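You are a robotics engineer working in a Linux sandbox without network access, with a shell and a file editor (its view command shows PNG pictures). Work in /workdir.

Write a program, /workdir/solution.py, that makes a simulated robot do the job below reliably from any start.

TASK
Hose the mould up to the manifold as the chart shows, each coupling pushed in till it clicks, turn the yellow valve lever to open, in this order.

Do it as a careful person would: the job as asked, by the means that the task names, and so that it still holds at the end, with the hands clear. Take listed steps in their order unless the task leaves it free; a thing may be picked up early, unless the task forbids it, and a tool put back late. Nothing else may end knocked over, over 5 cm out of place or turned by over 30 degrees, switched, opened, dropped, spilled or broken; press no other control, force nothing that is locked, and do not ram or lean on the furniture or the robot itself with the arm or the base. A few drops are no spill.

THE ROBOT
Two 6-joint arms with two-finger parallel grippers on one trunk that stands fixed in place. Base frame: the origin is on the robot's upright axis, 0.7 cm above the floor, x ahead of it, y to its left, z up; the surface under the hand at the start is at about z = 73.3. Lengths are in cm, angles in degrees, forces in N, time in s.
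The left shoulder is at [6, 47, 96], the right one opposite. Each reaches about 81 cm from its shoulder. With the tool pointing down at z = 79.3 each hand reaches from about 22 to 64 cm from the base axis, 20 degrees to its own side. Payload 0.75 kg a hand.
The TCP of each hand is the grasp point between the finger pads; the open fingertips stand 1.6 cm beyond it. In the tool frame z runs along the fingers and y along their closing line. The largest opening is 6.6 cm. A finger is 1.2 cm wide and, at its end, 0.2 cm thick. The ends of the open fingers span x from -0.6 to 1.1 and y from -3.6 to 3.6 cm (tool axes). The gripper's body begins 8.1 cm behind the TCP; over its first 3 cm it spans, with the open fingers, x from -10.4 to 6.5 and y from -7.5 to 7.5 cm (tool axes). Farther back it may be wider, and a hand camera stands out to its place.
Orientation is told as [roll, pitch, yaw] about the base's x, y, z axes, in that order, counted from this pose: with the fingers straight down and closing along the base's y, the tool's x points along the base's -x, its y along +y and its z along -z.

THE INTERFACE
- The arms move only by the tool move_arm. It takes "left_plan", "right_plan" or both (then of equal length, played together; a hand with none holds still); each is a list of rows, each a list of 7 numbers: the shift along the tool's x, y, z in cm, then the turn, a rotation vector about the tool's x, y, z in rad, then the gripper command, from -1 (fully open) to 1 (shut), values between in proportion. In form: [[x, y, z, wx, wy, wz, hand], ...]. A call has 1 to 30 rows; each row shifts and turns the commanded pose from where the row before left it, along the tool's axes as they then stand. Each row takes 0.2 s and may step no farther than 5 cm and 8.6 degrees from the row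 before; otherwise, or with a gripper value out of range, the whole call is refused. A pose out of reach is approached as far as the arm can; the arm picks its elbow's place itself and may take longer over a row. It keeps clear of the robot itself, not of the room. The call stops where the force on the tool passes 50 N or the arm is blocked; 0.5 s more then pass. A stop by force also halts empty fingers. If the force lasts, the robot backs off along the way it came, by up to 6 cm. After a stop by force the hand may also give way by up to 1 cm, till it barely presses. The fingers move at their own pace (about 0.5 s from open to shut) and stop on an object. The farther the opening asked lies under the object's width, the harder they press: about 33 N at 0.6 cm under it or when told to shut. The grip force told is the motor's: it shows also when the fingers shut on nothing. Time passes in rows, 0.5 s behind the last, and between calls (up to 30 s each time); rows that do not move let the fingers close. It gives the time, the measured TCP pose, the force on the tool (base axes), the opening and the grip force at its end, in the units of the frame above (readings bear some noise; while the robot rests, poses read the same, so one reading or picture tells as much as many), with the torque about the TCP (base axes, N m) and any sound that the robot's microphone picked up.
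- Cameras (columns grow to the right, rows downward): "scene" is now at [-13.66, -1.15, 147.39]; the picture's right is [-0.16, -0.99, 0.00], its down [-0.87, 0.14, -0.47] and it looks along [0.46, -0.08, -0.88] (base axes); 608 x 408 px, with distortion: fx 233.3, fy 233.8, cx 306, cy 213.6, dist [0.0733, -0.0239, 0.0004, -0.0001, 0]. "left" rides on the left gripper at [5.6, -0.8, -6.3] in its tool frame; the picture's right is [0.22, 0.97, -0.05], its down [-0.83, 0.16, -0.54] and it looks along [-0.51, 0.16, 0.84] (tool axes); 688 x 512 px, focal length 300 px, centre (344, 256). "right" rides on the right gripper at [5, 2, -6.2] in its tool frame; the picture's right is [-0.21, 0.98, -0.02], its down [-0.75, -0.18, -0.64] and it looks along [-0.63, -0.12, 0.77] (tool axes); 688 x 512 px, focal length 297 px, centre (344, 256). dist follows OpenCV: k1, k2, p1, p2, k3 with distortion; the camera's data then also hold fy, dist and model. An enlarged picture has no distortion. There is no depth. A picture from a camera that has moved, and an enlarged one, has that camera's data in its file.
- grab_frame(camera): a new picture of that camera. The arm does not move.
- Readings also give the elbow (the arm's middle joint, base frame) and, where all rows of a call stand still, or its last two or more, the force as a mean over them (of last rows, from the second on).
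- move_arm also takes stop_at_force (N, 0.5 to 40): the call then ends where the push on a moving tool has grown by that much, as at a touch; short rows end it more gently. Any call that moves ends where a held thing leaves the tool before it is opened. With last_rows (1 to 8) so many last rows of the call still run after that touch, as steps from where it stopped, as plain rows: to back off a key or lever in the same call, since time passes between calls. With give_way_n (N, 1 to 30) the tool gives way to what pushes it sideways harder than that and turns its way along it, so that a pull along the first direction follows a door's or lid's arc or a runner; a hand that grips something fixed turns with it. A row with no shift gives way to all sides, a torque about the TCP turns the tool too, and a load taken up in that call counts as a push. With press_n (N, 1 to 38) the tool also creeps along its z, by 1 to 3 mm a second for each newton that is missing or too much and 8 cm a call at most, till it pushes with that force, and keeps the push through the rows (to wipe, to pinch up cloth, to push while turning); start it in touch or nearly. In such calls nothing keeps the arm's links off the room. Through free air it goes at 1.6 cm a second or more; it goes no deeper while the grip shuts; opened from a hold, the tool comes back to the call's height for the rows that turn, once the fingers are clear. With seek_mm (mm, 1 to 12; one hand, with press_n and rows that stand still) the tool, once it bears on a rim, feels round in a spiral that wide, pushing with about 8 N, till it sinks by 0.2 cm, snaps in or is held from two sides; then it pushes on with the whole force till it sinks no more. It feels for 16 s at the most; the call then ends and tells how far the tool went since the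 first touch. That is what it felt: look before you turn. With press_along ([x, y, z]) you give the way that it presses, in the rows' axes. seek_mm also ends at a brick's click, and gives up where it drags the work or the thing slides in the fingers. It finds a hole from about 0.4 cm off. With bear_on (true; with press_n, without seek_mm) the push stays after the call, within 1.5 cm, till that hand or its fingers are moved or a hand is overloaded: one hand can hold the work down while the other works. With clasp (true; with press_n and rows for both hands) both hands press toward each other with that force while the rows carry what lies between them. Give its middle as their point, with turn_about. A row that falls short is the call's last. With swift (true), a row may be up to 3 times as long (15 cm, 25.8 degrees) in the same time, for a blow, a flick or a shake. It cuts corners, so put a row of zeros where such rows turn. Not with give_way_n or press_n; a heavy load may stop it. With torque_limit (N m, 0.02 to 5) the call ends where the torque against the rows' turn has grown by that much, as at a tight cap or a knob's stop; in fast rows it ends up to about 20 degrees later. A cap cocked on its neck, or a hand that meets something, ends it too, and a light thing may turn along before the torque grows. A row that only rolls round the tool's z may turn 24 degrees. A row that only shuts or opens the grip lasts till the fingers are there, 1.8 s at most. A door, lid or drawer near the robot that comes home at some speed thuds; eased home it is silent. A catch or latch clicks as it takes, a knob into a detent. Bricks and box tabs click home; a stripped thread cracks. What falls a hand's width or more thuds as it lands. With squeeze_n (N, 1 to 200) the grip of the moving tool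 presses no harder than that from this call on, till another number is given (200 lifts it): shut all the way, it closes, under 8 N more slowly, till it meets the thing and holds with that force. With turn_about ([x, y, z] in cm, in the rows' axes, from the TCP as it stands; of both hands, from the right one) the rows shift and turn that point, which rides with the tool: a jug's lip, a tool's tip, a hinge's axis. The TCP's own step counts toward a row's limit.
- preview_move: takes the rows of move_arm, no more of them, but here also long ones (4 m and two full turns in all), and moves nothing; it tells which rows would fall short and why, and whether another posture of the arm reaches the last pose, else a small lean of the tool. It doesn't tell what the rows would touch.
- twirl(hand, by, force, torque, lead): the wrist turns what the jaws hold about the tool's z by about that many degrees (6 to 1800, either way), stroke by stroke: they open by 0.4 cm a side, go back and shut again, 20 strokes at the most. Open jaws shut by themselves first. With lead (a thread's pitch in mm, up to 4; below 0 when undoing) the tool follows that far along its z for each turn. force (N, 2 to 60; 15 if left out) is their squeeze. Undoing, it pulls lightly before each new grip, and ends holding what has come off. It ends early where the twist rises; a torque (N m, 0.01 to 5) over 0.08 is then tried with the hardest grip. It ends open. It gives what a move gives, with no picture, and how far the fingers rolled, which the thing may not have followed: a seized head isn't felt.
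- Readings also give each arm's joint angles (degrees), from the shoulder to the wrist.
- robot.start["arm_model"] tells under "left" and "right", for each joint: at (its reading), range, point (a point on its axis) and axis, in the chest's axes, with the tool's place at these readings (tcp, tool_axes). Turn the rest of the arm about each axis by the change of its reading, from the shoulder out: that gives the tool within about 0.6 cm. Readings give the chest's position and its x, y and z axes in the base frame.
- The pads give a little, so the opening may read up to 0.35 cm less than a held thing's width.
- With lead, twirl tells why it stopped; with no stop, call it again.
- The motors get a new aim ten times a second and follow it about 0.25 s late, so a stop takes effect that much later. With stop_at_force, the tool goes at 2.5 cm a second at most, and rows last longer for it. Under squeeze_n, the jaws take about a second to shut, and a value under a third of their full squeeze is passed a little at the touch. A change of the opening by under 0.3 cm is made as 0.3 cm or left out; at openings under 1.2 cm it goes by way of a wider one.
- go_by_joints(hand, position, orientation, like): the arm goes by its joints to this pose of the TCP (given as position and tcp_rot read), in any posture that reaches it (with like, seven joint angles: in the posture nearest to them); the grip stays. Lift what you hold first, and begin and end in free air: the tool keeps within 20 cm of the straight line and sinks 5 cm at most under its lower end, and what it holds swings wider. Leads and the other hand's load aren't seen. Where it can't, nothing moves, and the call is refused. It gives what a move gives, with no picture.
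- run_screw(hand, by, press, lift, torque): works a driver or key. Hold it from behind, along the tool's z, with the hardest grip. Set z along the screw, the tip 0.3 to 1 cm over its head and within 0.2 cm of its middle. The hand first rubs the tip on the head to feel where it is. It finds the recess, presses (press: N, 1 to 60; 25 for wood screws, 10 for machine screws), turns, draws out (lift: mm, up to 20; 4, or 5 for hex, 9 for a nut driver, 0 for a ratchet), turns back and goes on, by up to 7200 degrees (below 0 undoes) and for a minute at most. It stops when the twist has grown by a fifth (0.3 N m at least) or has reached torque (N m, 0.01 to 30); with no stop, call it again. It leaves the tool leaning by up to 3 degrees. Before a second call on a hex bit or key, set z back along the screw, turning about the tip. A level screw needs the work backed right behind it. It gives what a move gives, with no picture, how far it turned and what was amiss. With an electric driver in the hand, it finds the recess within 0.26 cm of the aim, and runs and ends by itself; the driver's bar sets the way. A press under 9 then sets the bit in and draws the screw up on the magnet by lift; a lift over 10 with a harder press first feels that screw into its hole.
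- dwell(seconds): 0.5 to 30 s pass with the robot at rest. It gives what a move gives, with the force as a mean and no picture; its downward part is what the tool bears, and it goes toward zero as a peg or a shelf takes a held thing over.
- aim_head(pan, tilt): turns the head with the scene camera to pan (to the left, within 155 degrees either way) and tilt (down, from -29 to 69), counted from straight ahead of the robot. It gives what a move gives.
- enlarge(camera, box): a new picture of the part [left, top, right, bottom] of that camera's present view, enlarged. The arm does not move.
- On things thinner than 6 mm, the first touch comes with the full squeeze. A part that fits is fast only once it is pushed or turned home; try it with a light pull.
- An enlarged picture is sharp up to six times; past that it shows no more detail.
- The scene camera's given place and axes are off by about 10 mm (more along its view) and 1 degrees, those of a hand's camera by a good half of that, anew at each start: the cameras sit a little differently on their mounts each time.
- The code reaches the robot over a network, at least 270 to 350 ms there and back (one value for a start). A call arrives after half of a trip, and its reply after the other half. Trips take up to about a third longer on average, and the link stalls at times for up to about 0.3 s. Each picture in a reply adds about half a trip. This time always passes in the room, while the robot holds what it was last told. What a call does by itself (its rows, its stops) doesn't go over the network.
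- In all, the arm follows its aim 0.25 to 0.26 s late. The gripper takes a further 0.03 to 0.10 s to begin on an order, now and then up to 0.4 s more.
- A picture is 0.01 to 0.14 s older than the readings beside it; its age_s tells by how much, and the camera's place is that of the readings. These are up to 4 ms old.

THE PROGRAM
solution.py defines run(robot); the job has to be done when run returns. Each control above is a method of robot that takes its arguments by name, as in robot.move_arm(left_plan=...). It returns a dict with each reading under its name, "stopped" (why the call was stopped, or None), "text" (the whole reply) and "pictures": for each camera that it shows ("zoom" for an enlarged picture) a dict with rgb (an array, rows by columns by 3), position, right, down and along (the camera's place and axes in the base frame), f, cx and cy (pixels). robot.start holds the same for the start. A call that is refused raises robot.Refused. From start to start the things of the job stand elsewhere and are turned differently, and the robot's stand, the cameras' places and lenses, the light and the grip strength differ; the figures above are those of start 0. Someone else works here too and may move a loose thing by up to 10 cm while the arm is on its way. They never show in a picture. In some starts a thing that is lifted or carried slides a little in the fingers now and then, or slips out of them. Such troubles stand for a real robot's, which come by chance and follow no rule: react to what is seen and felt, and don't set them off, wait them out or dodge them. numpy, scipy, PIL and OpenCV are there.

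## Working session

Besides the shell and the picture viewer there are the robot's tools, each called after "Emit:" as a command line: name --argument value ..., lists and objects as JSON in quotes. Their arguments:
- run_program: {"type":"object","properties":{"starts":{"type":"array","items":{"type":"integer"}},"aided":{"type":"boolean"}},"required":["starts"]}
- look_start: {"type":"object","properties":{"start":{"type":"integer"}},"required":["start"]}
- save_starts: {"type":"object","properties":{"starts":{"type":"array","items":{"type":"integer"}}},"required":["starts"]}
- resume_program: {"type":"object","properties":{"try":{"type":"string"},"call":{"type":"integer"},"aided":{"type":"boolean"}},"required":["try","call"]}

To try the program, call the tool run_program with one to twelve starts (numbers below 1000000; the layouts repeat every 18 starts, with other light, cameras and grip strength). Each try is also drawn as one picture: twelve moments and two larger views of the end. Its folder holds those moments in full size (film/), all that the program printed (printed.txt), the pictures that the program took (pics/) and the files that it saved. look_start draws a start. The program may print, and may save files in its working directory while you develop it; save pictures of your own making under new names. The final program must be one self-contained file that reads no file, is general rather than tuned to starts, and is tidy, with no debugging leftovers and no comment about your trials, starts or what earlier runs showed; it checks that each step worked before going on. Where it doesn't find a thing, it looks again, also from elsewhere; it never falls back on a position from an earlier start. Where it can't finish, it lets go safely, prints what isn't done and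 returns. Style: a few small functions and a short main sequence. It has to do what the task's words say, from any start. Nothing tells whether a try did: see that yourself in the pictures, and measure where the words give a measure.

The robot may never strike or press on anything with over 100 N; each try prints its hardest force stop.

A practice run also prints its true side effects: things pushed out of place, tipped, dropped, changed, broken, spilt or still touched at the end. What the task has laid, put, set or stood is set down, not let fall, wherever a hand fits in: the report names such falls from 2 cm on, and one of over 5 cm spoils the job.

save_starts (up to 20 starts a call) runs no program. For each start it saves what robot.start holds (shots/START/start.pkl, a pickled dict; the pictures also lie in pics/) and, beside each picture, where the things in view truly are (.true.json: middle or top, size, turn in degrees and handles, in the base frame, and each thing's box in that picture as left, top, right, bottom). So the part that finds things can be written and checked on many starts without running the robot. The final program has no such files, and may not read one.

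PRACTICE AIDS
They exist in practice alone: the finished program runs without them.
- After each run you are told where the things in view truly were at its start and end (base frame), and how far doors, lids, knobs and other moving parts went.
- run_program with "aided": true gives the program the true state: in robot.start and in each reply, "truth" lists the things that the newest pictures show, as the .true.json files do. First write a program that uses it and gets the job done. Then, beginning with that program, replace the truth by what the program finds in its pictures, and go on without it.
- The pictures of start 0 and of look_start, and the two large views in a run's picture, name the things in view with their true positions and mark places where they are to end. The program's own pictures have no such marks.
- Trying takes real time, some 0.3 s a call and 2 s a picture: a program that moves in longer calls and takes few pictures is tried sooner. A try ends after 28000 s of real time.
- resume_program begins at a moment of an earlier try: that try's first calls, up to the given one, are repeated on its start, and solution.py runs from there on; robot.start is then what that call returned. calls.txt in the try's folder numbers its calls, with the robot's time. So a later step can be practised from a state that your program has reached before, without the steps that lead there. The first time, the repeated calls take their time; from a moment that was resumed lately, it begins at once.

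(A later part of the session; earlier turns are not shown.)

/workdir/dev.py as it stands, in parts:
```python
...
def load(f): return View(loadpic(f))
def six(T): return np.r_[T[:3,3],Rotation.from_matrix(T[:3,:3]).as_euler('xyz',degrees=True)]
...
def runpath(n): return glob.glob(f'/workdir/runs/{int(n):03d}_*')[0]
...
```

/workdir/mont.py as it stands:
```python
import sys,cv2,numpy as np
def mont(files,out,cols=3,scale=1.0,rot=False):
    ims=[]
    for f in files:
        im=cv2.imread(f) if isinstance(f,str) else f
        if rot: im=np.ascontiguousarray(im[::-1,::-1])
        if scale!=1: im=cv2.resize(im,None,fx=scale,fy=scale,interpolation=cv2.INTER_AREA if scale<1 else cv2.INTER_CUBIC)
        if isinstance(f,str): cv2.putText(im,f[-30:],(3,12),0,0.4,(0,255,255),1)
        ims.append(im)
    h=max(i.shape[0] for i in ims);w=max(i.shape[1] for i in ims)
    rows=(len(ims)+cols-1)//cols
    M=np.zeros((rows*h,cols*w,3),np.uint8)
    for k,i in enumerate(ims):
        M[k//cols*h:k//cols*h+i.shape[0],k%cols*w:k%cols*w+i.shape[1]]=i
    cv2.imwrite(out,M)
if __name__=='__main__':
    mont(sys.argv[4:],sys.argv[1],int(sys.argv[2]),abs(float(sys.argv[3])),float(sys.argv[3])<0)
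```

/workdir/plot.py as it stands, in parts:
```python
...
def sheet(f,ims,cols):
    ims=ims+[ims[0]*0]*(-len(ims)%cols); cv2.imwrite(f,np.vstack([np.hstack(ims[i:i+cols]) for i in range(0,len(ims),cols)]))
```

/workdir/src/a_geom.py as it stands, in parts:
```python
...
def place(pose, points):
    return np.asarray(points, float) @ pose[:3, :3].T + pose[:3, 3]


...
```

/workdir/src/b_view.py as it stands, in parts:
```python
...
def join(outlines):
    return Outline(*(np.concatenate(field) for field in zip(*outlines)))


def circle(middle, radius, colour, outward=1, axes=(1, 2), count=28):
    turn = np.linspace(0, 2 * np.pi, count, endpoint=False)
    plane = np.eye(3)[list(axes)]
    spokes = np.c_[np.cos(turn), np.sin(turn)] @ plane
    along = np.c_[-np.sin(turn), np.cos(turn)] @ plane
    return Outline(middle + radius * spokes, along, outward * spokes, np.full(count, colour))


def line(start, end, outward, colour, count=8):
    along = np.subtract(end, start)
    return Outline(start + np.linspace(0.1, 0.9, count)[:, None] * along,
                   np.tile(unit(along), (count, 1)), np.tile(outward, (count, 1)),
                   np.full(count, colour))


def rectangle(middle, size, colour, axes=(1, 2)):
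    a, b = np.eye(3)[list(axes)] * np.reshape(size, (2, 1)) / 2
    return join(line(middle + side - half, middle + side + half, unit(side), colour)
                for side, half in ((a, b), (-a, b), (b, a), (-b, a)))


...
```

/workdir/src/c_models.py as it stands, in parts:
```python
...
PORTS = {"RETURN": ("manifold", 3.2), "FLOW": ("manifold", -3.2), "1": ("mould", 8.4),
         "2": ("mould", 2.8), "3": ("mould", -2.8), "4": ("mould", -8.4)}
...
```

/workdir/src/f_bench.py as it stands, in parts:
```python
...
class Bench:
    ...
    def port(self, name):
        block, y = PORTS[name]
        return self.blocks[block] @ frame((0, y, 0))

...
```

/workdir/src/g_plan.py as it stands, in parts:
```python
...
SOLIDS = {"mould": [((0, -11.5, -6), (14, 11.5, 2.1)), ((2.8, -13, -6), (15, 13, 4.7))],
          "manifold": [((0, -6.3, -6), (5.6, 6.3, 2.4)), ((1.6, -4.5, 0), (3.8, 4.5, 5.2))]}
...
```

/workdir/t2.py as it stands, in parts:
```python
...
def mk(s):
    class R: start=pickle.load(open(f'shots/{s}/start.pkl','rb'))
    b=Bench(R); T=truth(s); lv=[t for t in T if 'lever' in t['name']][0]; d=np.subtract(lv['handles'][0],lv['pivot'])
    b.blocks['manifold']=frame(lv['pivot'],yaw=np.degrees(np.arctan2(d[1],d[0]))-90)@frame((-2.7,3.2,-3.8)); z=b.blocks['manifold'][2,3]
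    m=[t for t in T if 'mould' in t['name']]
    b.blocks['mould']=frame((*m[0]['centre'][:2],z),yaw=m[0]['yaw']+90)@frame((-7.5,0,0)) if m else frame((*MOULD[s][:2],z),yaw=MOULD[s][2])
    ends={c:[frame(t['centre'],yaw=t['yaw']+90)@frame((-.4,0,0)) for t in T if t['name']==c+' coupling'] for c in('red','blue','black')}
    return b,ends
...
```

```bash
cd /workdir && cat src/g_plan.py src/h_work.py m1.py build.sh devwrap.py dev.py
```

```text
# ---------------------------------------------------------------- room and reach

# Poses of a coupling in the hand, by how far the hand leans back over the hose.
GRIPS = {tilt: frame((-0.4, 0, -0.85), pitch=tilt) for tilt in range(-2, 29, 6)}
STRADDLE = 3.3  # the opening that passes over a sleeve
RUN_UP = 3.0
# Each block as boxes between two corners: body and top plate; body and valve.
SOLIDS = {"mould": [((0, -11.5, -6), (14, 11.5, 2.1)), ((2.8, -13, -6), (15, 13, 4.7))],
          "manifold": [((0, -6.3, -6), (5.6, 6.3, 2.4)), ((1.6, -4.5, 0), (3.8, 4.5, 5.2))]}


def hand_points(width):
    """Points on the fingers at that opening, and on the hand's rail, bracket and camera."""
    points = [(x, y, 8.1) for x in (-2.8, 2.8) for y in (2, 5, 7.5)]
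    points += [(10.4, 2.2, 9.6), (-6.5, 2.5, 6.3)]
    for up in np.linspace(0, 7, 8):
        points += product((-0.95 - 0.2 * up, 0.05 + 0.35 * up),
                          (width / 2, width / 2 + 0.2 + min(0.43 * up, 2.6)), [up - 1.4])
    return np.concatenate([points, np.multiply(points, (1, -1, 1))])


def clearance(bench, points):
    """The least distance of these points from the blocks and the plugged couplings."""
    solids = [(bench.blocks[name], *box, 0) for name in SOLIDS for box in SOLIDS[name]]
    solids += [(bench.port(name), (-6, 0, 0), (0, 0, 0), SLEEVE_RADIUS) for name in bench.plugged]
    least = np.inf
    for pose, low, high, rounding in solids:
        local = place(inv(pose), points)
        least = min(least, norm(local - np.clip(local, low, high), axis=-1).min() - rounding)
    return least


def comfort(bench, arm, pose):
    """Up to 1 where the hand has room and reach to spare, below 0 where it can't go."""
    room = clearance(bench, place(pose, hand_points(STRADDLE)))
    return min(arm.spare(pose) / 25, 2.5 * (room - 0.2), 1)


def best_roll(bench, arm, grip, name):
    """The comfort of plugging with this grip, and the sideways lean that gives it."""
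    def worst(roll):
        return min(comfort(bench, arm, bench.port(name) @ frame((-back, 0, 0), roll) @ inv(grip))
                   for back in (COLLAR, TIP + RUN_UP)) * (1 - abs(roll) / 100)

    return max((worst(roll), roll) for roll in range(-36, 37, 6))


def plugging_ways(bench, name):
    """The comfort, arm and grip of each way to reach that port."""
    ways = [(best_roll(bench, arm, grip, name)[0] * (1 - abs(tilt - 16) / 40), arm, grip)
            for arm, (tilt, grip) in product(bench.arms, GRIPS.items())]
    return [way for way in ways if way[0] > 0]


def best_way(bench, end, ways):
    """The best of these ways for a hand that first has to reach that coupling."""
    ways = [(min(ease, 2 * comfort(bench, arm, end @ inv(grip))), arm, grip)
            for ease, arm, grip in ways]
    return max(ways, key=lambda way: way[0], default=(-1, None, None))


def clutter(bench, colour):
    """Points on the bench where other hoses than this one show."""
    view = bench.look((38, 0, bench.top()), 90)
    looks = {"red", "blue", "dark"} - {colour.replace("black", "dark")}
    mask = np.any([look_map(view, look, 0.7) > 0.6 for look in looks], axis=0)
    return view.on_level(np.argwhere(mask)[::3, ::-1], bench.top() + 1)


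def relay_spot(bench, colour, arm, grip, name):
    """A free spot that this hand reaches, and from where a hand gets on to the port."""
    ways, others, port = plugging_ways(bench, name), KDTree(clutter(bench, colour)), bench.port(name)

    def merit(spot):
        body = place(spot, [(x, 0, 0) for x in (-4, -2, 0, 2)])
        room = min(others.query(body)[0].min(), clearance(bench, body) - 2, 4)
        return 3 * room - norm(spot[:3, 3] - place(port, (-14, 0, 0)))

    places = (36, 0, bench.top() + SLEEVE_RADIUS) + grid((7, 1.4), (36, 1.5), (0, 1))
    for spot in sorted((frame(point, yaw=-25 * np.sign(arm.shoulder[1])) for point in places),
                       key=merit, reverse=True):
        if comfort(bench, arm, spot @ inv(grip)) > 0.1 and best_way(bench, spot, ways)[0] > 0.1:
            return spot
    raise Failed(f"there is no free spot to hand the {colour} hose on")


def route(bench, arm, start, goal):
    """Poses that lead a held coupling low over the bench and round the blocks."""
    def room(poses):
        if min(arm.spare(pose) for pose in poses) < -2:
            return -1
        return clearance(bench, np.concatenate([place(pose, points) for pose in poses]))

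    points = np.r_[hand_points(2)[::3], [(2.6, 0, -2), (-3, 0, -1), (0, 0, -1.8)]]
    for height in (3.8, 6, 9):
        ends = [frame((0, 0, bench.top() + PORT_HEIGHT + height - pose[2, 3])) @ pose
                for pose in (start, goal)]
        for aside in sorted(grid((16, 4), (16, 4), (0, 1)), key=norm):
            via = frame(aside) @ arm.path(*ends, 2)[1]
            if room(arm.path(ends[0], via, 8) + arm.path(via, ends[1], 8)) > np.clip(0.8 * room(ends), 0.8, 2.5):
                return ends[0], via, ends[1]
    raise Failed("there is no way round the blocks")


# ---------------------------------------------------------------- picking a coupling up

def withdraw(bench, arm):
    """Let go, draw the fingers off and take the hand out of the head camera's view."""
    if arm.jaws < STRADDLE:
        arm.grip(STRADDLE)
    clear = arm.pose() @ frame((0, 0, 4))
    arm.move(clear, step=1, rest=0)
    arm.move(raised(clear, max(0, bench.top() + 22 - clear[2, 3])), arm.home, rest=0)


def bench_views(bench):
    """Views of the bench in front of the blocks: by the head, then from above by the hands."""
    for y, width in ((0, 62), (-28, 62), (28, 62)):
        yield bench.look((42, y, bench.top()), width)
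    for x, y in product((30, 44), (-10, 10, -30, 30)):
        arm = bench.arms[y < 0]
        arm.jaws = OPEN
        arm.move(frame((x, y, bench.top() + 24), pitch=20), rest=2)
        view = arm.look()
        arm.move(arm.home, rest=0)
        yield view


def loose_ends(bench, colour):
    """The couplings of that hose that are not plugged in, from left to right."""
    ports = [name for name in bench.chart[colour] if name in bench.plugged]
    known = [place(bench.port(name), (-COLLAR, 0, 0)) for name in ports]
    ends = []
    for view in bench_views(bench):
        for end in find_couplings(view, colour, bench.top() + SLEEVE_RADIUS, 1):
            ray = unit(end[:3, 3] - view.pose[:3, 3])
            if all(norm(np.cross(ray, point - end[:3, 3])) > 1.7 for point in known):
                known.append(end[:3, 3])
                ends.append(end)
        if len(known) >= 2:
            break
    ends = ends[:2 - len(ports)]
    left = sum(end[:3, 1] for end in ends)
    note('ends', colour, *ends, *truths(colour))  #DEV
    return sorted(ends, key=lambda end: -end[:3, 3] @ left)


def find_end_below(bench, arm, colour, end):
    view = arm.look()
    for height in (SLEEVE_RADIUS, 2.5, 4.5):
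        found = find_couplings(view, colour, bench.top() + height, 4)
        found = [pose for pose in found
                 if norm(pose[:3, 3] - end[:3, 3]) < 6 and pose[:3, 0] @ end[:3, 0] > 0.7]
        if found:
            return min(found, key=lambda pose: norm(pose[:3, 3] - end[:3, 3]))
    raise Failed(f"the {colour} coupling is not where it was seen")


def refit(view, colour, pose, reach):
    pose, hits = fit(view, pose, lambda eye: coupling_outline(colour, eye), reach,
                     (1.5, 1.5, 1.5, 0.1, 10, 10))
    note('refit', hits.mean())  #DEV
    if hits.mean() < 0.35:
        raise Failed(f"the {colour} coupling has moved")
    return pose


def pick(bench, arm, colour, end, grip):
    """Take a coupling by its sleeve, looking again at each stage of the way down."""
    arm.jaws, arm.lead = 4.5, np.zeros(6)
    hover = raised(end @ frame((-2, 0, 0)) @ inv(grip), 10)
    arm.move(raised(hover, 10), hover, rest=2)
    end = find_end_below(bench, arm, colour, end)
    arm.jaws = STRADDLE
    for height in (5, 2.2):
        end = pointing(end[:3, 3], end[:3, 0])
        note('pick', end)  #DEV
        arm.ease(raised(end @ inv(grip), height), learn=1)
        end = refit(arm.look(), colour, end, 0.7)
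    goal = pointing(end[:3, 3], end[:3, 0]) @ inv(grip)
    for _ in range(3):
        miss = arm.ease(goal, learn=0.7)
        note('down', end, miss, arm['wrist_force'])  #DEV
        if norm(miss[:3]) < 0.3:
            arm.grip(0)
            break
        arm.ease(raised(goal, 2))
    note('opening', arm['opening'])  #DEV
    if not 1.4 < arm["opening"] < 1.9:
        raise Failed(f"the {colour} coupling was not gripped")


def carry(bench, arm, goal):
    arm.move(*route(bench, arm, arm.pose(), goal), goal, step=2, rest=2)
    if arm["opening"] < 1.4:
        raise Failed("the coupling slipped out of the fingers")


def lay_down(bench, arm, spot, grip):
    goal = spot @ inv(grip)
    carry(bench, arm, raised(goal, 3.5))
    arm.lead = np.zeros(6)
    arm.ease(raised(goal, 1.5), learn=1)
    arm.ease(raised(goal, 0.1))


# ---------------------------------------------------------------- plugging it in

def sight(bench, arm, colour, name, grip, reach):
    """Measure the held coupling and its port in one picture. Gives the grip."""
    block = PORTS[name][0]
    view = arm.look(place(arm.pose() @ grip, (1.5, 0, 0)), 12)
    grip = inv(arm.pose()) @ refit(view, colour, arm.pose() @ grip, reach)
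    pose, hits = fit(view, bench.blocks[block], SHAPES[block].outline, reach,
                     (0.5, 0.5, 0.5, 0.3, 0.3, 0.3))
    note('sight', grip, pose, hits.sum())  #DEV
    if hits.sum() < 45:
        raise Failed(f"port {name} is not where it was seen")
    bench.blocks[block] = pose
    return grip


def tip_in(bench, arm, name, grip):
    """The place of the held coupling's tip in its port's frame."""
    return place(inv(bench.port(name)) @ arm.pose() @ grip, (TIP, 0, 0))


def at_port(bench, name, roll, grip, depth, aside=0):
    return bench.port(name) @ frame((depth - TIP, 0, 0), roll) @ frame((0, aside, 0)) @ inv(grip)


def enter(bench, arm, colour, name, grip):
    """Rehearse the run-up till it is true, then run the tip into the bore. Gives the grip."""
    def run_up(depth, learn=0.0):
        arm.move(at_port(bench, name, roll, grip, -RUN_UP) @ twist(arm.lead), step=1.2, rest=0)
        miss = arm.ease(at_port(bench, name, roll, grip, depth), learn)
        note('run', depth, inv(bench.port(name)) @ arm.pose() @ grip @ frame((TIP, 0, 0)), arm['wrist_force'])  #DEV

    roll = best_roll(bench, arm, grip, name)[1]
    carry(bench, arm, at_port(bench, name, roll, grip, -RUN_UP, 0.5 * arm.mount[1, 3]))
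    grip = sight(bench, arm, colour, name, grip, 0.6)
    arm.lead = np.zeros(6)
    for attempt in range(12):
        run_up(-0.6 if attempt else -1, learn=0.55 if attempt else 1)
        grip = sight(bench, arm, colour, name, grip, 0.25)
        if attempt and norm(tip_in(bench, arm, name, grip)[1:]) < 0.2:
            run_up(0.8)
            if tip_in(bench, arm, name, grip)[0] > 0.33:
                return grip
    raise Failed(f"the {colour} coupling does not go into port {name}")


def push_home(bench, arm, name, grip):
    """Push along the bore, ever harder, till the coupling clicks; then ease off."""
    port = bench.port(name)
    roll = np.degrees(untwist(inv(port) @ arm.pose() @ grip)[3])
    home = at_port(bench, name, roll, grip, TIP - COLLAR)
    arm.sounds.clear()
    for force in range(3, 55, 3):
        arm.press(home, port[:3, 3], force * port[:3, 0])
        note('push', force, inv(port) @ arm.pose() @ grip @ frame((TIP, 0, 0)), arm['wrist_force'])  #DEV
        if arm.sounds or norm(tip_in(bench, arm, name, grip)[1:]) > 0.6:
            break
    arm.move(arm.pose(), step=1)
    if not any("snap" in sound or "click" in sound for sound in arm.sounds):
        raise Failed(f"the coupling did not click in port {name}")
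    bench.plugged.add(name)


def connect(bench, colour, name, other_end=False):
    """Bring an end of that hose to its port, or nearer to it where no hand reaches both."""
    ends = loose_ends(bench, colour)
    if not ends:
        raise Failed(f"the {colour} coupling was not found")
    end = ends[-((name == bench.chart[colour][1]) != other_end)]
    ease, arm, grip = best_way(bench, end, plugging_ways(bench, name))
    spot = None
    if ease < 0.05:
        ways = [(1 - abs(tilt - 22) / 40, arm, grip) for arm in bench.arms for tilt, grip in GRIPS.items()]
        ease, arm, grip = best_way(bench, end, ways)
        if ease < 0:
            raise Failed(f"the {colour} coupling is out of reach")
        spot = relay_spot(bench, colour, arm, grip, name)
    note('PLAN', colour, name, arm.side, ease, grip, spot)  #DEV
    try:
        pick(bench, arm, colour, end, grip)
        if spot is None:
            push_home(bench, arm, name, enter(bench, arm, colour, name, grip))
        else:
            lay_down(bench, arm, spot, grip)
    except Failed:
        if arm.jaws == 0 and arm["opening"] > 0.5:
            arm.move(arm.pose() @ grip @ frame((-2, 0, 0)) @ inv(grip), step=0.6)
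            lay_down(bench, arm, end, grip)
        raise
    finally:
        withdraw(bench, arm)


def hose_up(bench):
    colours = {name: colour for colour, names in bench.chart.items() for name in names}
    for name in ORDER:
        for attempt in range(4):
            if name not in bench.plugged:
                snapshot(bench)  #DEV
                try:
                    connect(bench, colours[name], name)
                except Failed as why:
                    print(f"Port {name}: {why}.")
                    note('FAILED', str(why)[:60])  #DEV

ORDER=['4','3','2','RETURN','FLOW','1']
def run(robot):
    bench=restored(robot)
    if bench is None:
        bench=Bench(robot); survey(bench)
    hose_up(bench); snapshot(bench)
    bench.look((48,-5,75),70); print(bench.plugged)
#!/bin/bash
cat src/[a-y]_*.py $1 devwrap.py > solution.py
if [ -n "$2" ]; then echo "_STATE='$(base64 -w0 $2)'" >> solution.py; fi
python -c "import ast;ast.parse(open('solution.py').read())"


import pickle as _pk
class _Spy:
    def __init__(s,r): s._r=r; s.start=r.start; s.Refused=r.Refused; s.log=[]; s.last=r.start; s.n=0; s.truth=r.start.get('truth')
    def __getattr__(s,name):
        f=getattr(s._r,name)
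        def g(**k):
            r=f(**k); s.n+=1
            slim=lambda d:{a:b for a,b in d.items() if a not in('pictures','arm_model')}
            if 'time' in r: s.last=r
            if r.get('pictures'): s.truth=r.get('truth'); s.log.append((k['camera'],'pic',k,{**slim(s.last),'truth':s.truth,'n':s.n}))
            else: s.log.append((name,'call',k,{**slim(r),'n':s.n}))
            return r
        return g
_run=run
def run(robot):
    global SPY
    SPY=_Spy(robot); np.set_printoptions(precision=2,suppress=True,linewidth=200)
    try: _run(SPY)
    finally:
        _pk.dump(SPY.log,open('log.pkl','wb')); _pk.dump(_notes,open('notes.pkl','wb'))
        open('notes.txt','w').write('\n'.join(' '.join(' '.join(str(six(x) if getattr(x,'shape',0)==(4,4) else round(x,2) if isinstance(x,float) else x).split()) for x in n) for n in _notes)+'\n')
_notes=[]
def six(T): return np.r_[T[:3,3],Rotation.from_matrix(T[:3,:3]).as_euler('xyz',degrees=True)]
def note(*a): _notes.append((SPY.n,*a))
def truths(colour): return [(t['centre'],t['yaw']+90,t.get('tilt')) for t in SPY.truth or [] if t['name']==colour+' coupling']
def snapshot(b):
    keep=lambda o:{k:v for k,v in vars(o).items() if k not in('robot','reply','arms')}
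    _pk.dump((keep(b),[keep(a) for a in b.arms],{k:{**{x:y for x,y in p.items() if x!='rgb'},'shape':np.shape(p['rgb'])} for k,p in SPY.start['pictures'].items()},SPY.n),open(f'state{SPY.n}.pkl','wb')); note('SNAP')
def restored(robot):
    if '_STATE' not in globals(): return None
    import base64
    B,A,P,SPY.n=_pk.loads(base64.b64decode(_STATE)); robot.start={**robot.start,'pictures':{k:{**p,'rgb':np.zeros(p['shape'],np.uint8)} for k,p in P.items()}}
    b=Bench(robot); vars(b).update(B)
    for a,d in zip(b.arms,A): vars(a).update(d)
    return b
import glob,json,pickle,sys,os
for f in sorted(glob.glob('/workdir/src/[a-y]_*.py')): exec(compile(open(f).read(),f,'exec'))
from mont import mont
np.set_printoptions(precision=2,suppress=True,linewidth=200)
def loadpic(f):
    d=json.load(open(f[:-4]+'.json')); d['rgb']=cv2.imread(f)[...,::-1]; return d
def load(f): return View(loadpic(f))
def six(T): return np.r_[T[:3,3],Rotation.from_matrix(T[:3,:3]).as_euler('xyz',degrees=True)]
def draw(v,items,s=1,crop=None):
    im=np.clip(v.rgb[...,::-1],0,255).astype(np.uint8); im=cv2.resize(im,None,fx=s,fy=s,interpolation=cv2.INTER_CUBIC); allp=[]
    for T,o,h in items:
        if callable(o): o=o(place(inv(T),v.pose[:3,3]))
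        P=(v.project(place(T,o.points))+.5)*s-.5; allp.append(P)
        if h is None or len(h)!=len(P): h=np.ones(len(P),bool)
        for p,k in zip(P,h):
            if abs(p).max()<1e4: cv2.circle(im,tuple(int(x) for x in np.round(p*8)),8,(0,255,0) if k else (255,0,255),-1,cv2.LINE_AA,3)
    if crop:
        c=np.concatenate(allp).mean(0); im=cv2.getRectSubPix(im,crop,tuple(float(x) for x in np.clip(c.round(),0,np.array(im.shape[1::-1])-1)))
    return im
def logpics(run):
    L=[l for l in pickle.load(open(run+'/log.pkl','rb')) if l[1]=='pic']
    F=[f for f in sorted(glob.glob(run+'/pics/*.png')) if '/000_' not in f]
    assert len(L)==len(F)
    return [(f,l[0],l[3]) for f,l in zip(F,L)]
def read(l,h): return frame(l[h+'_position'],*l[h+'_tcp_rot'])
def note(*a):
    if VERB: print(*[six(x) if getattr(x,'shape',0)==(4,4) else x for x in a])
VERB=False
def truths(c): return []
def runpath(n): return glob.glob(f'/workdir/runs/{int(n):03d}_*')[0]
def bench_of(run,n=0):
    fs=sorted(glob.glob(run+'/state*.pkl'),key=lambda f:int(f.split('state')[-1][:-4])); f=([x for x in fs if int(x.split('state')[-1][:-4])<=n] or fs[:1])[-1]
    B,A,P,_=pickle.load(open(f,'rb'))
    class R: start=pickle.load(open('/workdir/shots/0/start.pkl','rb'))
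    b=Bench(R); vars(b).update(B)
    for a,d in zip(b.arms,A): vars(a).update(d)
    return b
def views(run):
    """{call number: (camera, file, log entry)}"""
    L=[l for l in pickle.load(open(run+'/log.pkl','rb')) if l[1]=='pic']
    F=sorted((f for f in glob.glob(run+'/pics/*.png')),key=lambda f:int(os.path.basename(f).split('_')[0]))[-len(L):]
    return {l[3]['n']:(l[0],f,l[3]) for f,l in zip(F,L)}
def view_at(run,n,V=None):
    cam,f,r=(V or views(run))[n]; b=bench_of(run,n); v=load(f); a=None
    if cam=='scene': v.pose=b.head@b.head_fix
    else: a=b.arms[cam=='right']; a.reply=r; v.pose=a.pose()@a.mount
    return v,b,a,r
```

View /workdir/start0/pics/000_scene.png

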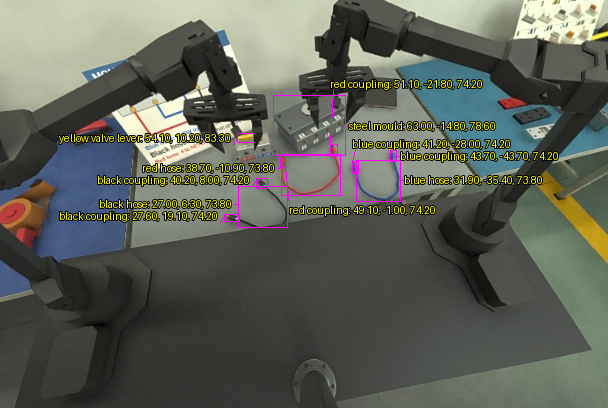

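```bash
cd /workdir && ls runs runs/013_start3 && cat runs/013_start3/notes.txt | cut -c1-200 | head -150; cat t2.py pv.py plot.py
```

```text
runs:
002_start1
003_start0
004_start0
005_start1
005_start2
005_start6
005_start8
006_start3
006_start4
006_start7
007_start3
008_start3
009_start3
010_start3
011_start3
012_start3
013_start3

runs/013_start3:
calls.txt
film
film.png
log.pkl
notes.pkl
pics
printed.txt
solution.py
state108.pkl
state113.pkl
state118.pkl
state123.pkl
state129.pkl
state200.pkl
state229.pkl
state244.pkl
state275.pkl
state280.pkl
state285.pkl
state290.pkl
state295.pkl
state365.pkl
state381.pkl
state397.pkl
state413.pkl
state46.pkl
state78.pkl
from dev import *
import time
def truth(s):
    d=[]
    for f in glob.glob(f'shots/{s}/pics/*.true.json'):
        t=json.load(open(f)); d+=t if isinstance(t,list) else t.get('things',t)
    u={}
    for x in d: u[(x['name'],tuple(x['centre']))]=x
    return list(u.values())
MOULD={1:(52,-15,0),4:(49,-26,8),6:(57,-18,72),7:(62,-24,39)}
def mk(s):
    class R: start=pickle.load(open(f'shots/{s}/start.pkl','rb'))
    b=Bench(R); T=truth(s); lv=[t for t in T if 'lever' in t['name']][0]; d=np.subtract(lv['handles'][0],lv['pivot'])
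    b.blocks['manifold']=frame(lv['pivot'],yaw=np.degrees(np.arctan2(d[1],d[0]))-90)@frame((-2.7,3.2,-3.8)); z=b.blocks['manifold'][2,3]
    m=[t for t in T if 'mould' in t['name']]
    b.blocks['mould']=frame((*m[0]['centre'][:2],z),yaw=m[0]['yaw']+90)@frame((-7.5,0,0)) if m else frame((*MOULD[s][:2],z),yaw=MOULD[s][2])
    ends={c:[frame(t['centre'],yaw=t['yaw']+90)@frame((-.4,0,0)) for t in T if t['name']==c+' coupling'] for c in('red','blue','black')}
    return b,ends
if __name__=='__main__':
  for s in range(18):
    b,E=mk(s); out=[]
    for n in PORTS:
        b.plugged=set(PORTS)-{n}
        o=[max((*best_roll(b,a,frame(GRIP,pitch=t),n),t) for t in(10,16,22,28)) for a in b.arms]
        out.append(n[0]+':'+'/'.join(f'{e:.1f},{r},{t}' if e>0 else '-' for e,r,t in o))
    b.plugged=set()
    print(s,round(heading(b.blocks['mould'])),*out,'|',*[c[:3]+':'+','.join(''.join(a.side[0] for a in b.arms if max(comfort(b,a,e@inv(frame(GRIP,pitch=t))) for t in(10,16,22,28))>0) or '-' for e in E[c]) for c in E])
# pv.py run cols scale n n n ... : pictures by call number (hand views turned upright)
from dev import *
from plot import sheet
run=runpath(sys.argv[1]); V=views(run); s=float(sys.argv[3]); ims=[]
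for n in map(int,sys.argv[4:]):
    n=max(k for k in V if k<=n); im=cv2.imread(V[n][1])
    if V[n][0]!='scene': im=im[::-1,::-1]
    im=cv2.resize((255*(im/255)**.8).astype(np.uint8),(int(688*s),int(688*s*im.shape[0]/im.shape[1])),interpolation=cv2.INTER_AREA if s<1 else cv2.INTER_CUBIC)
    cv2.putText(im,f'{n} {V[n][0]}',(3,14),0,.5,(0,255,255),1); ims.append(im)
h=max(i.shape[0] for i in ims); sheet('tmp/m.png',[np.pad(i,((0,h-i.shape[0]),(0,0),(0,0))) for i in ims],int(sys.argv[2]))
import numpy as np,cv2
def plot(series,size=(400,300),title=''):
    im=np.full((size[1],size[0],3),255,np.uint8); X=np.concatenate([s[0] for s in series]); Y=np.concatenate([s[1] for s in series])
    lo=np.array([X.min(),Y.min()]); hi=np.array([X.max(),Y.max()])+1e-9
    cols=[(0,0,200),(200,0,0),(0,140,0),(0,0,0),(180,0,180),(0,160,200)]
    for (x,y),c in zip(series,cols*9):
        P=(np.c_[x,y]-lo)/(hi-lo)*(np.array(size)-40)+20; P[:,1]=size[1]-P[:,1]; P=P.round().astype(np.int32)
        cv2.polylines(im,[P],False,c,1,cv2.LINE_AA)
        for p in P: cv2.circle(im,tuple(map(int,p)),2,c,-1)
    cv2.putText(im,f'{title} x {lo[0]:.2f}..{hi[0]:.2f} y {lo[1]:.2f}..{hi[1]:.2f}',(4,12),0,.4,(0,0,0)); return im
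def sheet(f,ims,cols):
    ims=ims+[ims[0]*0]*(-len(ims)%cols); cv2.imwrite(f,np.vstack([np.hstack(ims[i:i+cols]) for i in range(0,len(ims),cols)]))cat: runs/013_start3/notes.txt: No such file or directory
```

```bash
cd /workdir && cat > nt.py <<'E'
# nt.py run [from to] : notes
from dev import *
run=runpath(sys.argv[1]) if '_' not in sys.argv[1] else '/workdir/runs/'+sys.argv[1]
a,b=(int(sys.argv[2]),int(sys.argv[3])) if len(sys.argv)>3 else (0,1e9)
keys=sys.argv[4].split(',') if len(sys.argv)>4 else None
for n in pickle.load(open(run+'/notes.pkl','rb')):
    if a<=n[0]<=b and (keys is None or n[1] in keys): print(' '.join(' '.join(str(six(x) if getattr(x,'shape',0)==(4,4) else round(x,2) if isinstance(x,float) else x).split()) for x in n)[:220])
E
python nt.py 13 0 110; python - <<'E'
import pickle
L=pickle.load(open('/workdir/runs/013_start3/log.pkl','rb'))
for l in L:
    ks=[k for k in l[3] if 'reach' in k]
    if ks: print(l[3]['n'],ks,l[3][ks[0]],l[3]['stopped'],l[3]['left_position'],l[3]['right_position'],l[3]['left_joint angles'],l[3]['right_joint angles'],len(list(l[2].values())[0]))
E
```

```text
108 ['left hand out of reach, approached as far as the arm can'] row 6 (row 6: the arm is stretched; short by 0.7 cm and 0.0 degrees) None [34.71, -4.84, 94.59] [27.31, -51.61, 107.24] [62.9, 58.5, 0.0, 16.5, -5.8, 100.6, 38.9] [-14.8, -26.7, 0.0, 113.5, 2.8, 93.3, -13.4] 26
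109 ['left hand out of reach, approached as far as the arm can'] row 6 (row 6: the arm is stretched; short by 0.7 cm and 0.0 degrees) None [34.71, -4.84, 94.59] [27.31, -51.61, 107.24] [62.9, 58.5, 0.0, 16.5, -5.8, 100.6, 38.9] [-14.8, -26.7, 0.0, 113.5, 2.8, 93.3, -13.4] 5
110 ['right hand out of reach, approached as far as the arm can'] row 15 (row 15: the arm would meet the other arm; short by 2.6 cm and 2.0 degrees) None [37.31, -3.01, 94.31] [34.39, -15.24, 97.83] [60.1, 59.3, 0.0, 15.4, -6.5, 101.8, 37.3] [51.1, 15.2, 0.0, 85.7, -6.2, 80.7, 88.2] 24
111 ['right hand out of reach, approached as far as the arm can'] row 15 (row 15: the arm would meet the other arm; short by 2.6 cm and 2.0 degrees) None [37.31, -3.01, 94.31] [34.39, -15.24, 97.83] [60.1, 59.3, 0.0, 15.4, -6.5, 101.8, 37.3] [51.1, 15.2, 0.0, 85.7, -6.2, 80.7, 88.2] 5
112 ['right hand out of reach, approached as far as the arm can'] row 1 (row 1: the arm would meet the other arm; short by 0.4 cm and 0.0 degrees) None [37.25, -3.07, 94.3] [34.26, -15.35, 97.9] [60.2, 59.3, 0.0, 15.4, -6.5, 101.8, 37.4] [51.2, 15.2, 0.0, 85.6, -6.3, 81.3, 88.2] 21
115 ['right hand out of reach, approached as far as the arm can'] row 14 (row 14: the arm would meet the other arm; short by 0.9 cm and 1.0 degrees) None [38.97, -1.86, 94.05] [34.25, -16.12, 94.64] [58.3, 59.6, 0.0, 15.3, -7.0, 102.0, 36.8] [50.2, 14.8, 0.0, 92.5, -5.7, 73.5, 87.2] 24
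116 ['right hand out of reach, approached as far as the arm can'] row 14 (row 14: the arm would meet the other arm; short by 0.9 cm and 1.0 degrees) None [38.97, -1.86, 94.05] [34.25, -16.12, 94.64] [58.3, 59.6, 0.0, 15.3, -7.0, 102.0, 36.8] [50.2, 14.8, 0.0, 92.5, -5.7, 73.5, 87.2] 5
120 ['right hand out of reach, approached as far as the arm can'] row 18 (row 18: the arm would meet the other arm; short by 2.6 cm and 2.0 degrees) None [34.58, -4.8, 94.31] [32.24, -15.9, 104.72] [63.1, 59.6, 0.0, 14.9, -6.0, 101.6, 38.8] [51.9, 10.3, 0.0, 79.4, -4.3, 91.9, 76.9] 24
121 ['right hand out of reach, approached as far as the arm can'] row 18 (row 18: the arm would meet the other arm; short by 2.6 cm and 2.0 degrees) None [34.58, -4.8, 94.31] [32.24, -15.9, 104.72] [63.1, 59.6, 0.0, 14.9, -6.0, 101.6, 38.8] [51.9, 10.3, 0.0, 79.4, -4.3, 91.9, 76.9] 5
122 ['right hand out of reach, approached as far as the arm can'] row 19 (row 19: joint 5 at its end (1 is at the shoulder); short by 0.6 cm and 0.0 degrees) None [34.58, -4.8, 94.31] [34.53, -24.11, 120.47] [63.1, 59.6, 0.0, 14.8, -6.0, 101.6, 38.8] [40.5, 12.2, 0.0, 44.8, -3.8, 125.1, 53.4] 28
125 ['left hand out of reach, approached as far as the arm can'] row 1 (row 1: the arm is stretched; short by 2.8 cm and 4.0 degrees) None [34.53, -4.85, 94.33] [36.08, -60.67, 119.63] [63.1, 60.0, 0.0, 13.8, -5.8, 102.1, 38.7] [-25.0, 2.6, 0.0, 59.9, 1.2, 120.1, -32.9] 18
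126 ['left hand out of reach, approached as far as the arm can'] row 1 (row 1: the arm is stretched; short by 2.8 cm and 4.0 degrees) None [34.53, -4.85, 94.33] [36.08, -60.67, 119.63] [63.1, 60.0, 0.0, 13.8, -5.8, 102.1, 38.7] [-25.0, 2.6, 0.0, 59.9, 1.2, 120.1, -32.9] 4
127 ['left hand out of reach, approached as far as the arm can'] row 6 (row 6: the arm is stretched; short by 0.9 cm and 2.0 degrees) None [31.12, -5.97, 94.83] [36.08, -60.67, 119.63] [66.5, 60.0, 0.0, 12.8, -5.6, 104.3, 33.8] [-25.0, 2.6, 0.0, 59.8, 1.2, 120.1, -32.9] 30
128 ['left hand out of reach, approached as far as the arm can'] row 1 (row 1: the arm is stretched; short by 0.8 cm and 2.0 degrees) None [31.07, -5.99, 94.83] [36.08, -60.67, 119.63] [66.5, 60.2, 0.0, 12.5, -5.5, 104.5, 33.6] [-25.0, 2.6, 0.0, 59.8, 1.2, 120.1, -32.9] 5Traceback (most recent call last):
  File "/workdir/nt.py", line 2, in <module>
    from dev import *
  File "/workdir/dev.py", line 2, in <module>
    for f in sorted(glob.glob('/workdir/src/[a-y]_*.py')): exec(compile(open(f).read(),f,'exec'))
                                                           ~~~~^^^^^^^^^^^^^^^^^^^^^^^^^^^^^^^^^^
  File "/workdir/src/a_geom.py", line 13, in <module>
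    from scipy import ndimage
  File "<frozen importlib._bootstrap>", line 1420, in _handle_fromlist
    return _importlib.import_module(f'scipy.{name}')
           ~~~~~~~~~~~~~~~~~~~~~~~~^^^^^^^^^^^^^^^^^
    return _bootstrap._gcd_import(name[level:], package, level)
           ~~~~~~~~~~~~~~~~~~~~~~^^^^^^^^^^^^^^^^^^^^^^^^^^^^^^
    from ._support_alternative_backends import *
    from scipy._lib._array_api import (
        is_cupy, is_jax, scipy_namespace_for, SCIPY_ARRAY_API
    )
    from scipy._lib.array_api_compat import (
    ...<11 lines>...
    )
    from numpy import *  # noqa: F403  # pyright: ignore[reportWildcardImportFromLibrary]
    ^^^^^^^^^^^^^^^^^^^
  File "<frozen importlib._bootstrap>", line 1418, in _handle_fromlist
  File "<frozen importlib._bootstrap>", line 1420, in _handle_fromlist
    import numpy.testing as testing
    from ._private import extbuild
    import pathlib
    from ._local import *
    import ntpath
  File "<frozen importlib._bootstrap>", line 1360, in _find_and_load
  File "<frozen importlib._bootstrap>", line 1331, in _find_and_load_unlocked
  File "<frozen importlib._bootstrap>", line 935, in _load_unlocked
  File "<frozen importlib._bootstrap>", line 1176, in exec_module
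  File "<frozen ntpath>", line 172, in <module>
  File "/workdir/nt.py", line 3, in <module>
    run=runpath(sys.argv[1]) if '_' not in sys.argv[1] else '/workdir/runs/'+sys.argv[1]
        ^^^^^^^
NameError: name 'runpath' is not defined
```

View /workdir/runs/013_start3/film.png

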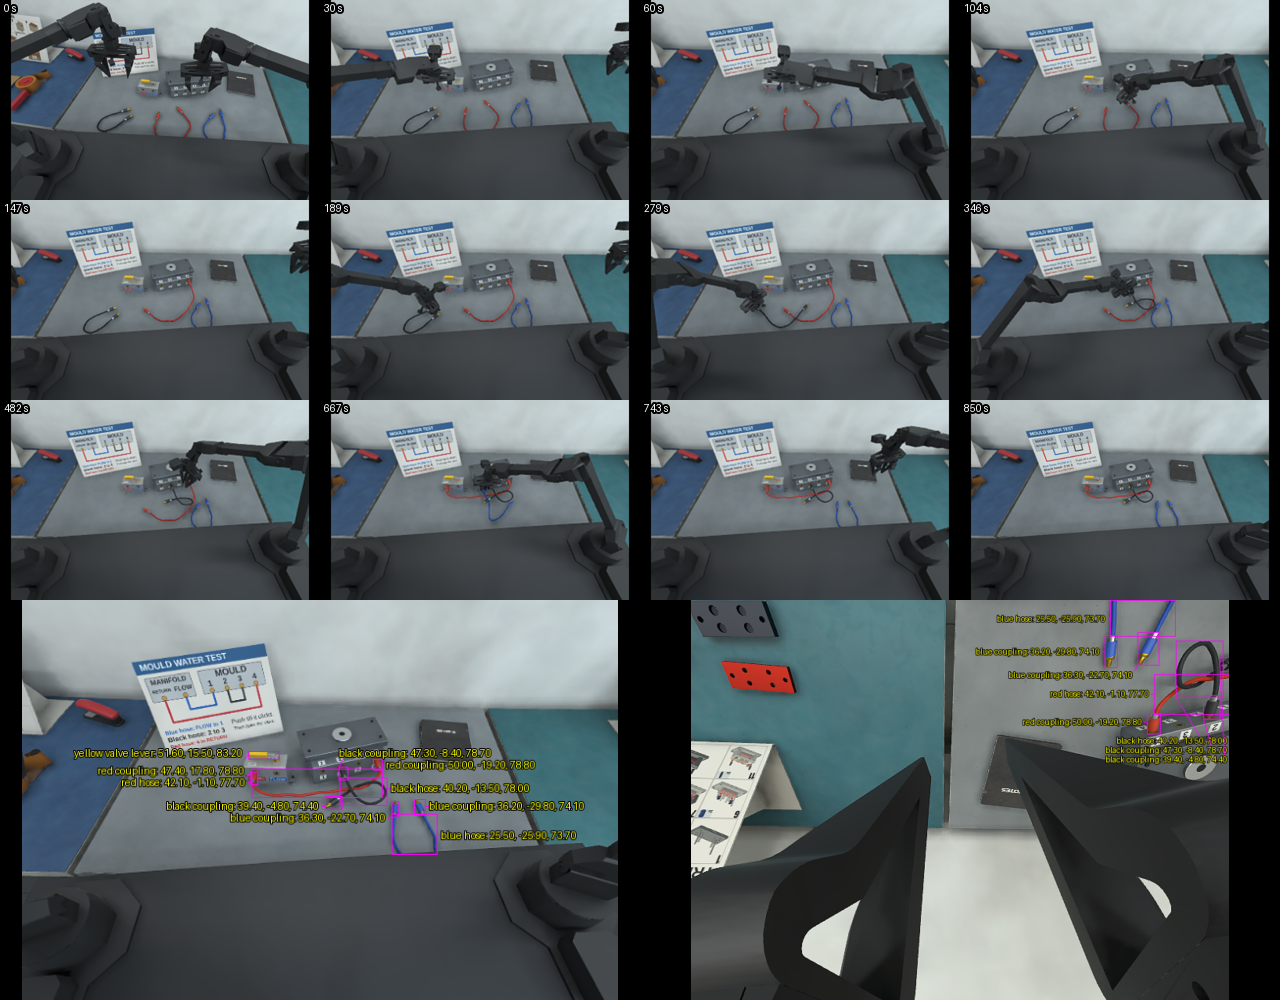

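```bash
cd /workdir && mv nt.py ns.py && rm -rf __pycache__/nt* && python ns.py 13 46 110; python ns.py 13 129 245 | head -90
```

```text
Traceback (most recent call last):
  File "/workdir/ns.py", line 6, in <module>
    for n in pickle.load(open(run+'/notes.pkl','rb')):
             ~~~~~~~~~~~^^^^^^^^^^^^^^^^^^^^^^^^^^^^^
EOFError: Ran out of input
Traceback (most recent call last):
  File "/workdir/ns.py", line 6, in <module>
    for n in pickle.load(open(run+'/notes.pkl','rb')):
             ~~~~~~~~~~~^^^^^^^^^^^^^^^^^^^^^^^^^^^^^
EOFError: Ran out of input
```

```bash
cd /workdir && python - <<'E'
import pickle
L=pickle.load(open('/workdir/runs/013_start3/log.pkl','rb'))
for l in L:
    if l[3]['n'] in (108,122): print(l[3]['text'][:1500],'\n--')
for l in L:
    if l[1]=='call' and l[3].get('stopped'): print(l[3]['n'],l[3]['stopped'],l[3]['left_wrist_force'],l[3]['right_wrist_force'])
    if l[1]=='call' and l[3].get('heard'): print(l[3]['n'],l[3]['heard'])
E
cat runs/013_start3/printed.txt | head -40; python - <<'E'
import pickle
s=pickle.load(open('/workdir/shots/0/start.pkl','rb'))
m=s['arm_model']['left']; print(m)
E
```

```text
time: 210.8
left_position: [34.71, -4.84, 94.59]
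left_tcp_rot: [1.5, -7.1, -22.8]
left_wrist_force: [-4.3, 10.0, 0.0]
left_torque: [-0.3, -0.03, -0.04]
left_opening: 3.36
left_grasp_force: 0.0
left_joint angles: [62.9, 58.5, 0.0, 16.5, -5.8, 100.6, 38.9]
left_elbow: [19.0, 21.51, 106.6]
left hand out of reach, approached as far as the arm can: row 6 (row 6: the arm is stretched; short by 0.7 cm and 0.0 degrees)
right_position: [27.31, -51.61, 107.24]
right_tcp_rot: [2.7, -0.6, -1.3]
right_wrist_force: [1.0, 1.1, -6.1]
right_torque: [-0.01, -0.33, -0.03]
right_opening: 6.55
right_grasp_force: 0.1
right_joint angles: [-14.8, -26.7, 0.0, 113.5, 2.8, 93.3, -13.4]
right_elbow: [-1.92, -44.91, 125.49]
left joints allow a turn about the tool's z of: [210.0, -130.0]
chest position: [-0.01, -0.0, 96.0]
chest axes: [[1.0, 0.0, 0.0], [0.0, 1.0, 0.0], [0.0, 0.0, 1.0]]
head pan, tilt: [-3.9, 51.9] 
--
time: 247.8
left_position: [34.58, -4.8, 94.31]
left_tcp_rot: [2.0, -6.8, -23.0]
left_wrist_force: [-0.2, -0.2, 1.2]
left_torque: [0.31, 0.09, 0.06]
left_opening: 3.36
left_grasp_force: 0.0
left_joint angles: [63.1, 59.6, 0.0, 14.8, -6.0, 101.6, 38.8]
left_elbow: [19.11, 21.2, 106.12]
right_position: [34.53, -24.11, 120.47]
right_tcp_rot: [-3.6, -1.4, -15.0]
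right_wrist_force: [-9.5, -7.9, -13.0]
right_torque: [0.17, -0.3, -0.02]
right_opening: 4.54
right_grasp_force: 0.0
right_joint angles: [40.5, 12.2, 0.0, 44.8, -3.8, 125.1, 53.4]
right_elbow: [15.28, -39.1, 124.1]
right hand out of reach, approached as far as the arm can: row 19 (row 19: joint 5 at its end (1 is at the shoulder); short by 0.6 cm and 0.0 degrees)
right joints allow a turn about the tool's z of: [120.0, -220.0]
chest position: [-0.01, -0.0, 96.0]
chest axes: [[1.0, 0.0, 0.0], [0.0, 1.0, 0.0], [0.0, 0.0, 1.0]]
head pan, tilt: [-3.9, 51.9] 
--
74 snap
193 stopped in row 4 (left hand): the force on the tool passed its limit at 50 N (the readings are from after the stop); the commanded pose is now the measured one [6.3, -9.7, 2.6] [0.5, -0.7, 0.2]
224 stopped in row 5 (left hand): the arm was blocked; the commanded pose is now the measured one [6.3, -11.0, 1.7] [0.3, 0.5, -0.3]
226 stopped in row 3 (left hand): the force on the tool passed its limit at 50 N (the readings are from after the stop); the commanded pose is now the measured one [3.9, -5.3, 0.0] [0.2, -0.1, -0.2]
271 snap
Port 3: the black coupling is not where it was seen.
Port 3: the black coupling is not where it was seen.
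Port 3: the black coupling is not where it was seen.
Port 2: the black coupling is not where it was seen.
Port 2: stopped in row 4 (left hand): the force on the tool passed its limit at 50 N (the readings are from after the stop); the commanded pose is now the measured one.
Port 2: stopped in row 3 (left hand): the force on the tool passed its limit at 50 N (the readings are from after the stop); the commanded pose is now the measured one.
Port 2: the black coupling was not gripped.
Port FLOW: the blue coupling is not where it was seen.
Port FLOW: the blue coupling is not where it was seen.
Port FLOW: the blue coupling is not where it was seen.
Port FLOW: the blue coupling is not where it was seen.
Port 1: the blue coupling does not go into port 1.
Port 1: the blue coupling was not gripped.
Port 1: the blue coupling was not gripped.
Port 1: the blue coupling was not gripped.
{'4', 'RETURN'}
Traceback (most recent call last):
  File "solution.py", line 1058, in run
    _pk.dump(SPY.log,open('log.pkl','wb')); _pk.dump(_notes,open('notes.pkl','wb'))
                                            ~~~~~~~~^^^^^^^^^^^^^^^^^^^^^^^^^^^^^^^
_pickle.PicklingError: Can't pickle <class '<run_path>.Failed'>: import of module '<run_path>' failed
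{'at': [60.74, 17.77, 0.0, 66.81, -0.03, 96.56, 60.51], 'range': [[-175.0, 175.0], [-104.0, 70.0], [0.0, 0.0], [2.0, 178.0], [-175.0, 175.0], [-105.0, 126.0], [-175.0, 175.0]], 'point': [[6.0, 47.0, -4.8], [6.0, 47.0, 0.0], [6.0, 47.0, 0.0], [13.25, 34.06, 26.75], [22.98, 16.69, 28.64], [27.84, 8.01, 29.58], [27.75, 8.19, 19.11]], 'axis': [[0.0, 0.0, -1.0], [0.8724, 0.4887, 0.0], [0.0, 0.0, 0.0], [0.8724, 0.4887, 0.0], [-0.4865, 0.8685, -0.0944], [0.8724, 0.4888, 0.0006], [0.0092, -0.0176, 0.9998]], 'slides': [False, False, False, False, False, False, False], 'tcp': [27.67, 8.36, 9.61], 'tool_axes': [[-1.0, 0.0031, 0.0085], [0.0032, 0.9998, 0.0176], [-0.0084, 0.0176, -0.9998]]}
```

```bash
cd /workdir && cat > t5.py <<'E'
from t2 import *
from plot import sheet
S=4.3
def P(p): return (int((32-p[1])*S),int((74-p[0])*S))
def topview(b,E,title=''):
    im=np.full((int(54*S),int(80*S),3),235,np.uint8)
    for n in SOLIDS:
        lo,hi=SOLIDS[n][0]; c=place(b.blocks[n],[(lo[0],lo[1],0),(hi[0],lo[1],0),(hi[0],hi[1],0),(lo[0],hi[1],0)])
        cv2.fillPoly(im,[np.array([P(p) for p in c])],(150,150,150))
    C={'red':(0,0,220),'blue':(220,60,0),'black':(0,0,0)}
    for n,c in zip(PORTS,['red','blue','blue','black','black','red']): cv2.line(im,P(b.port(n)[:3,3]),P(place(b.port(n),(-5,0,0))),C[c],1,cv2.LINE_AA)
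    for c in E:
        for e in E[c]: cv2.arrowedLine(im,P(place(e,(-3,0,0))),P(place(e,(3,0,0))),C[c],3,cv2.LINE_AA,0,.3)
    for a in b.arms: cv2.circle(im,P(a.shoulder),int(60*S),(0,160,0),1,cv2.LINE_AA)
    cv2.putText(im,title,(3,14),0,.5,(0,0,0),1); cv2.rectangle(im,(0,0),im.shape[1::-1],(0,0,0)); return im
if __name__=='__main__':
    sheet('tmp/m.png',[topview(*mk(s),str(s)) for s in range(18)],4)
E
rm -f tmp/m.png; python t5.py
```

```text
(no output)
```

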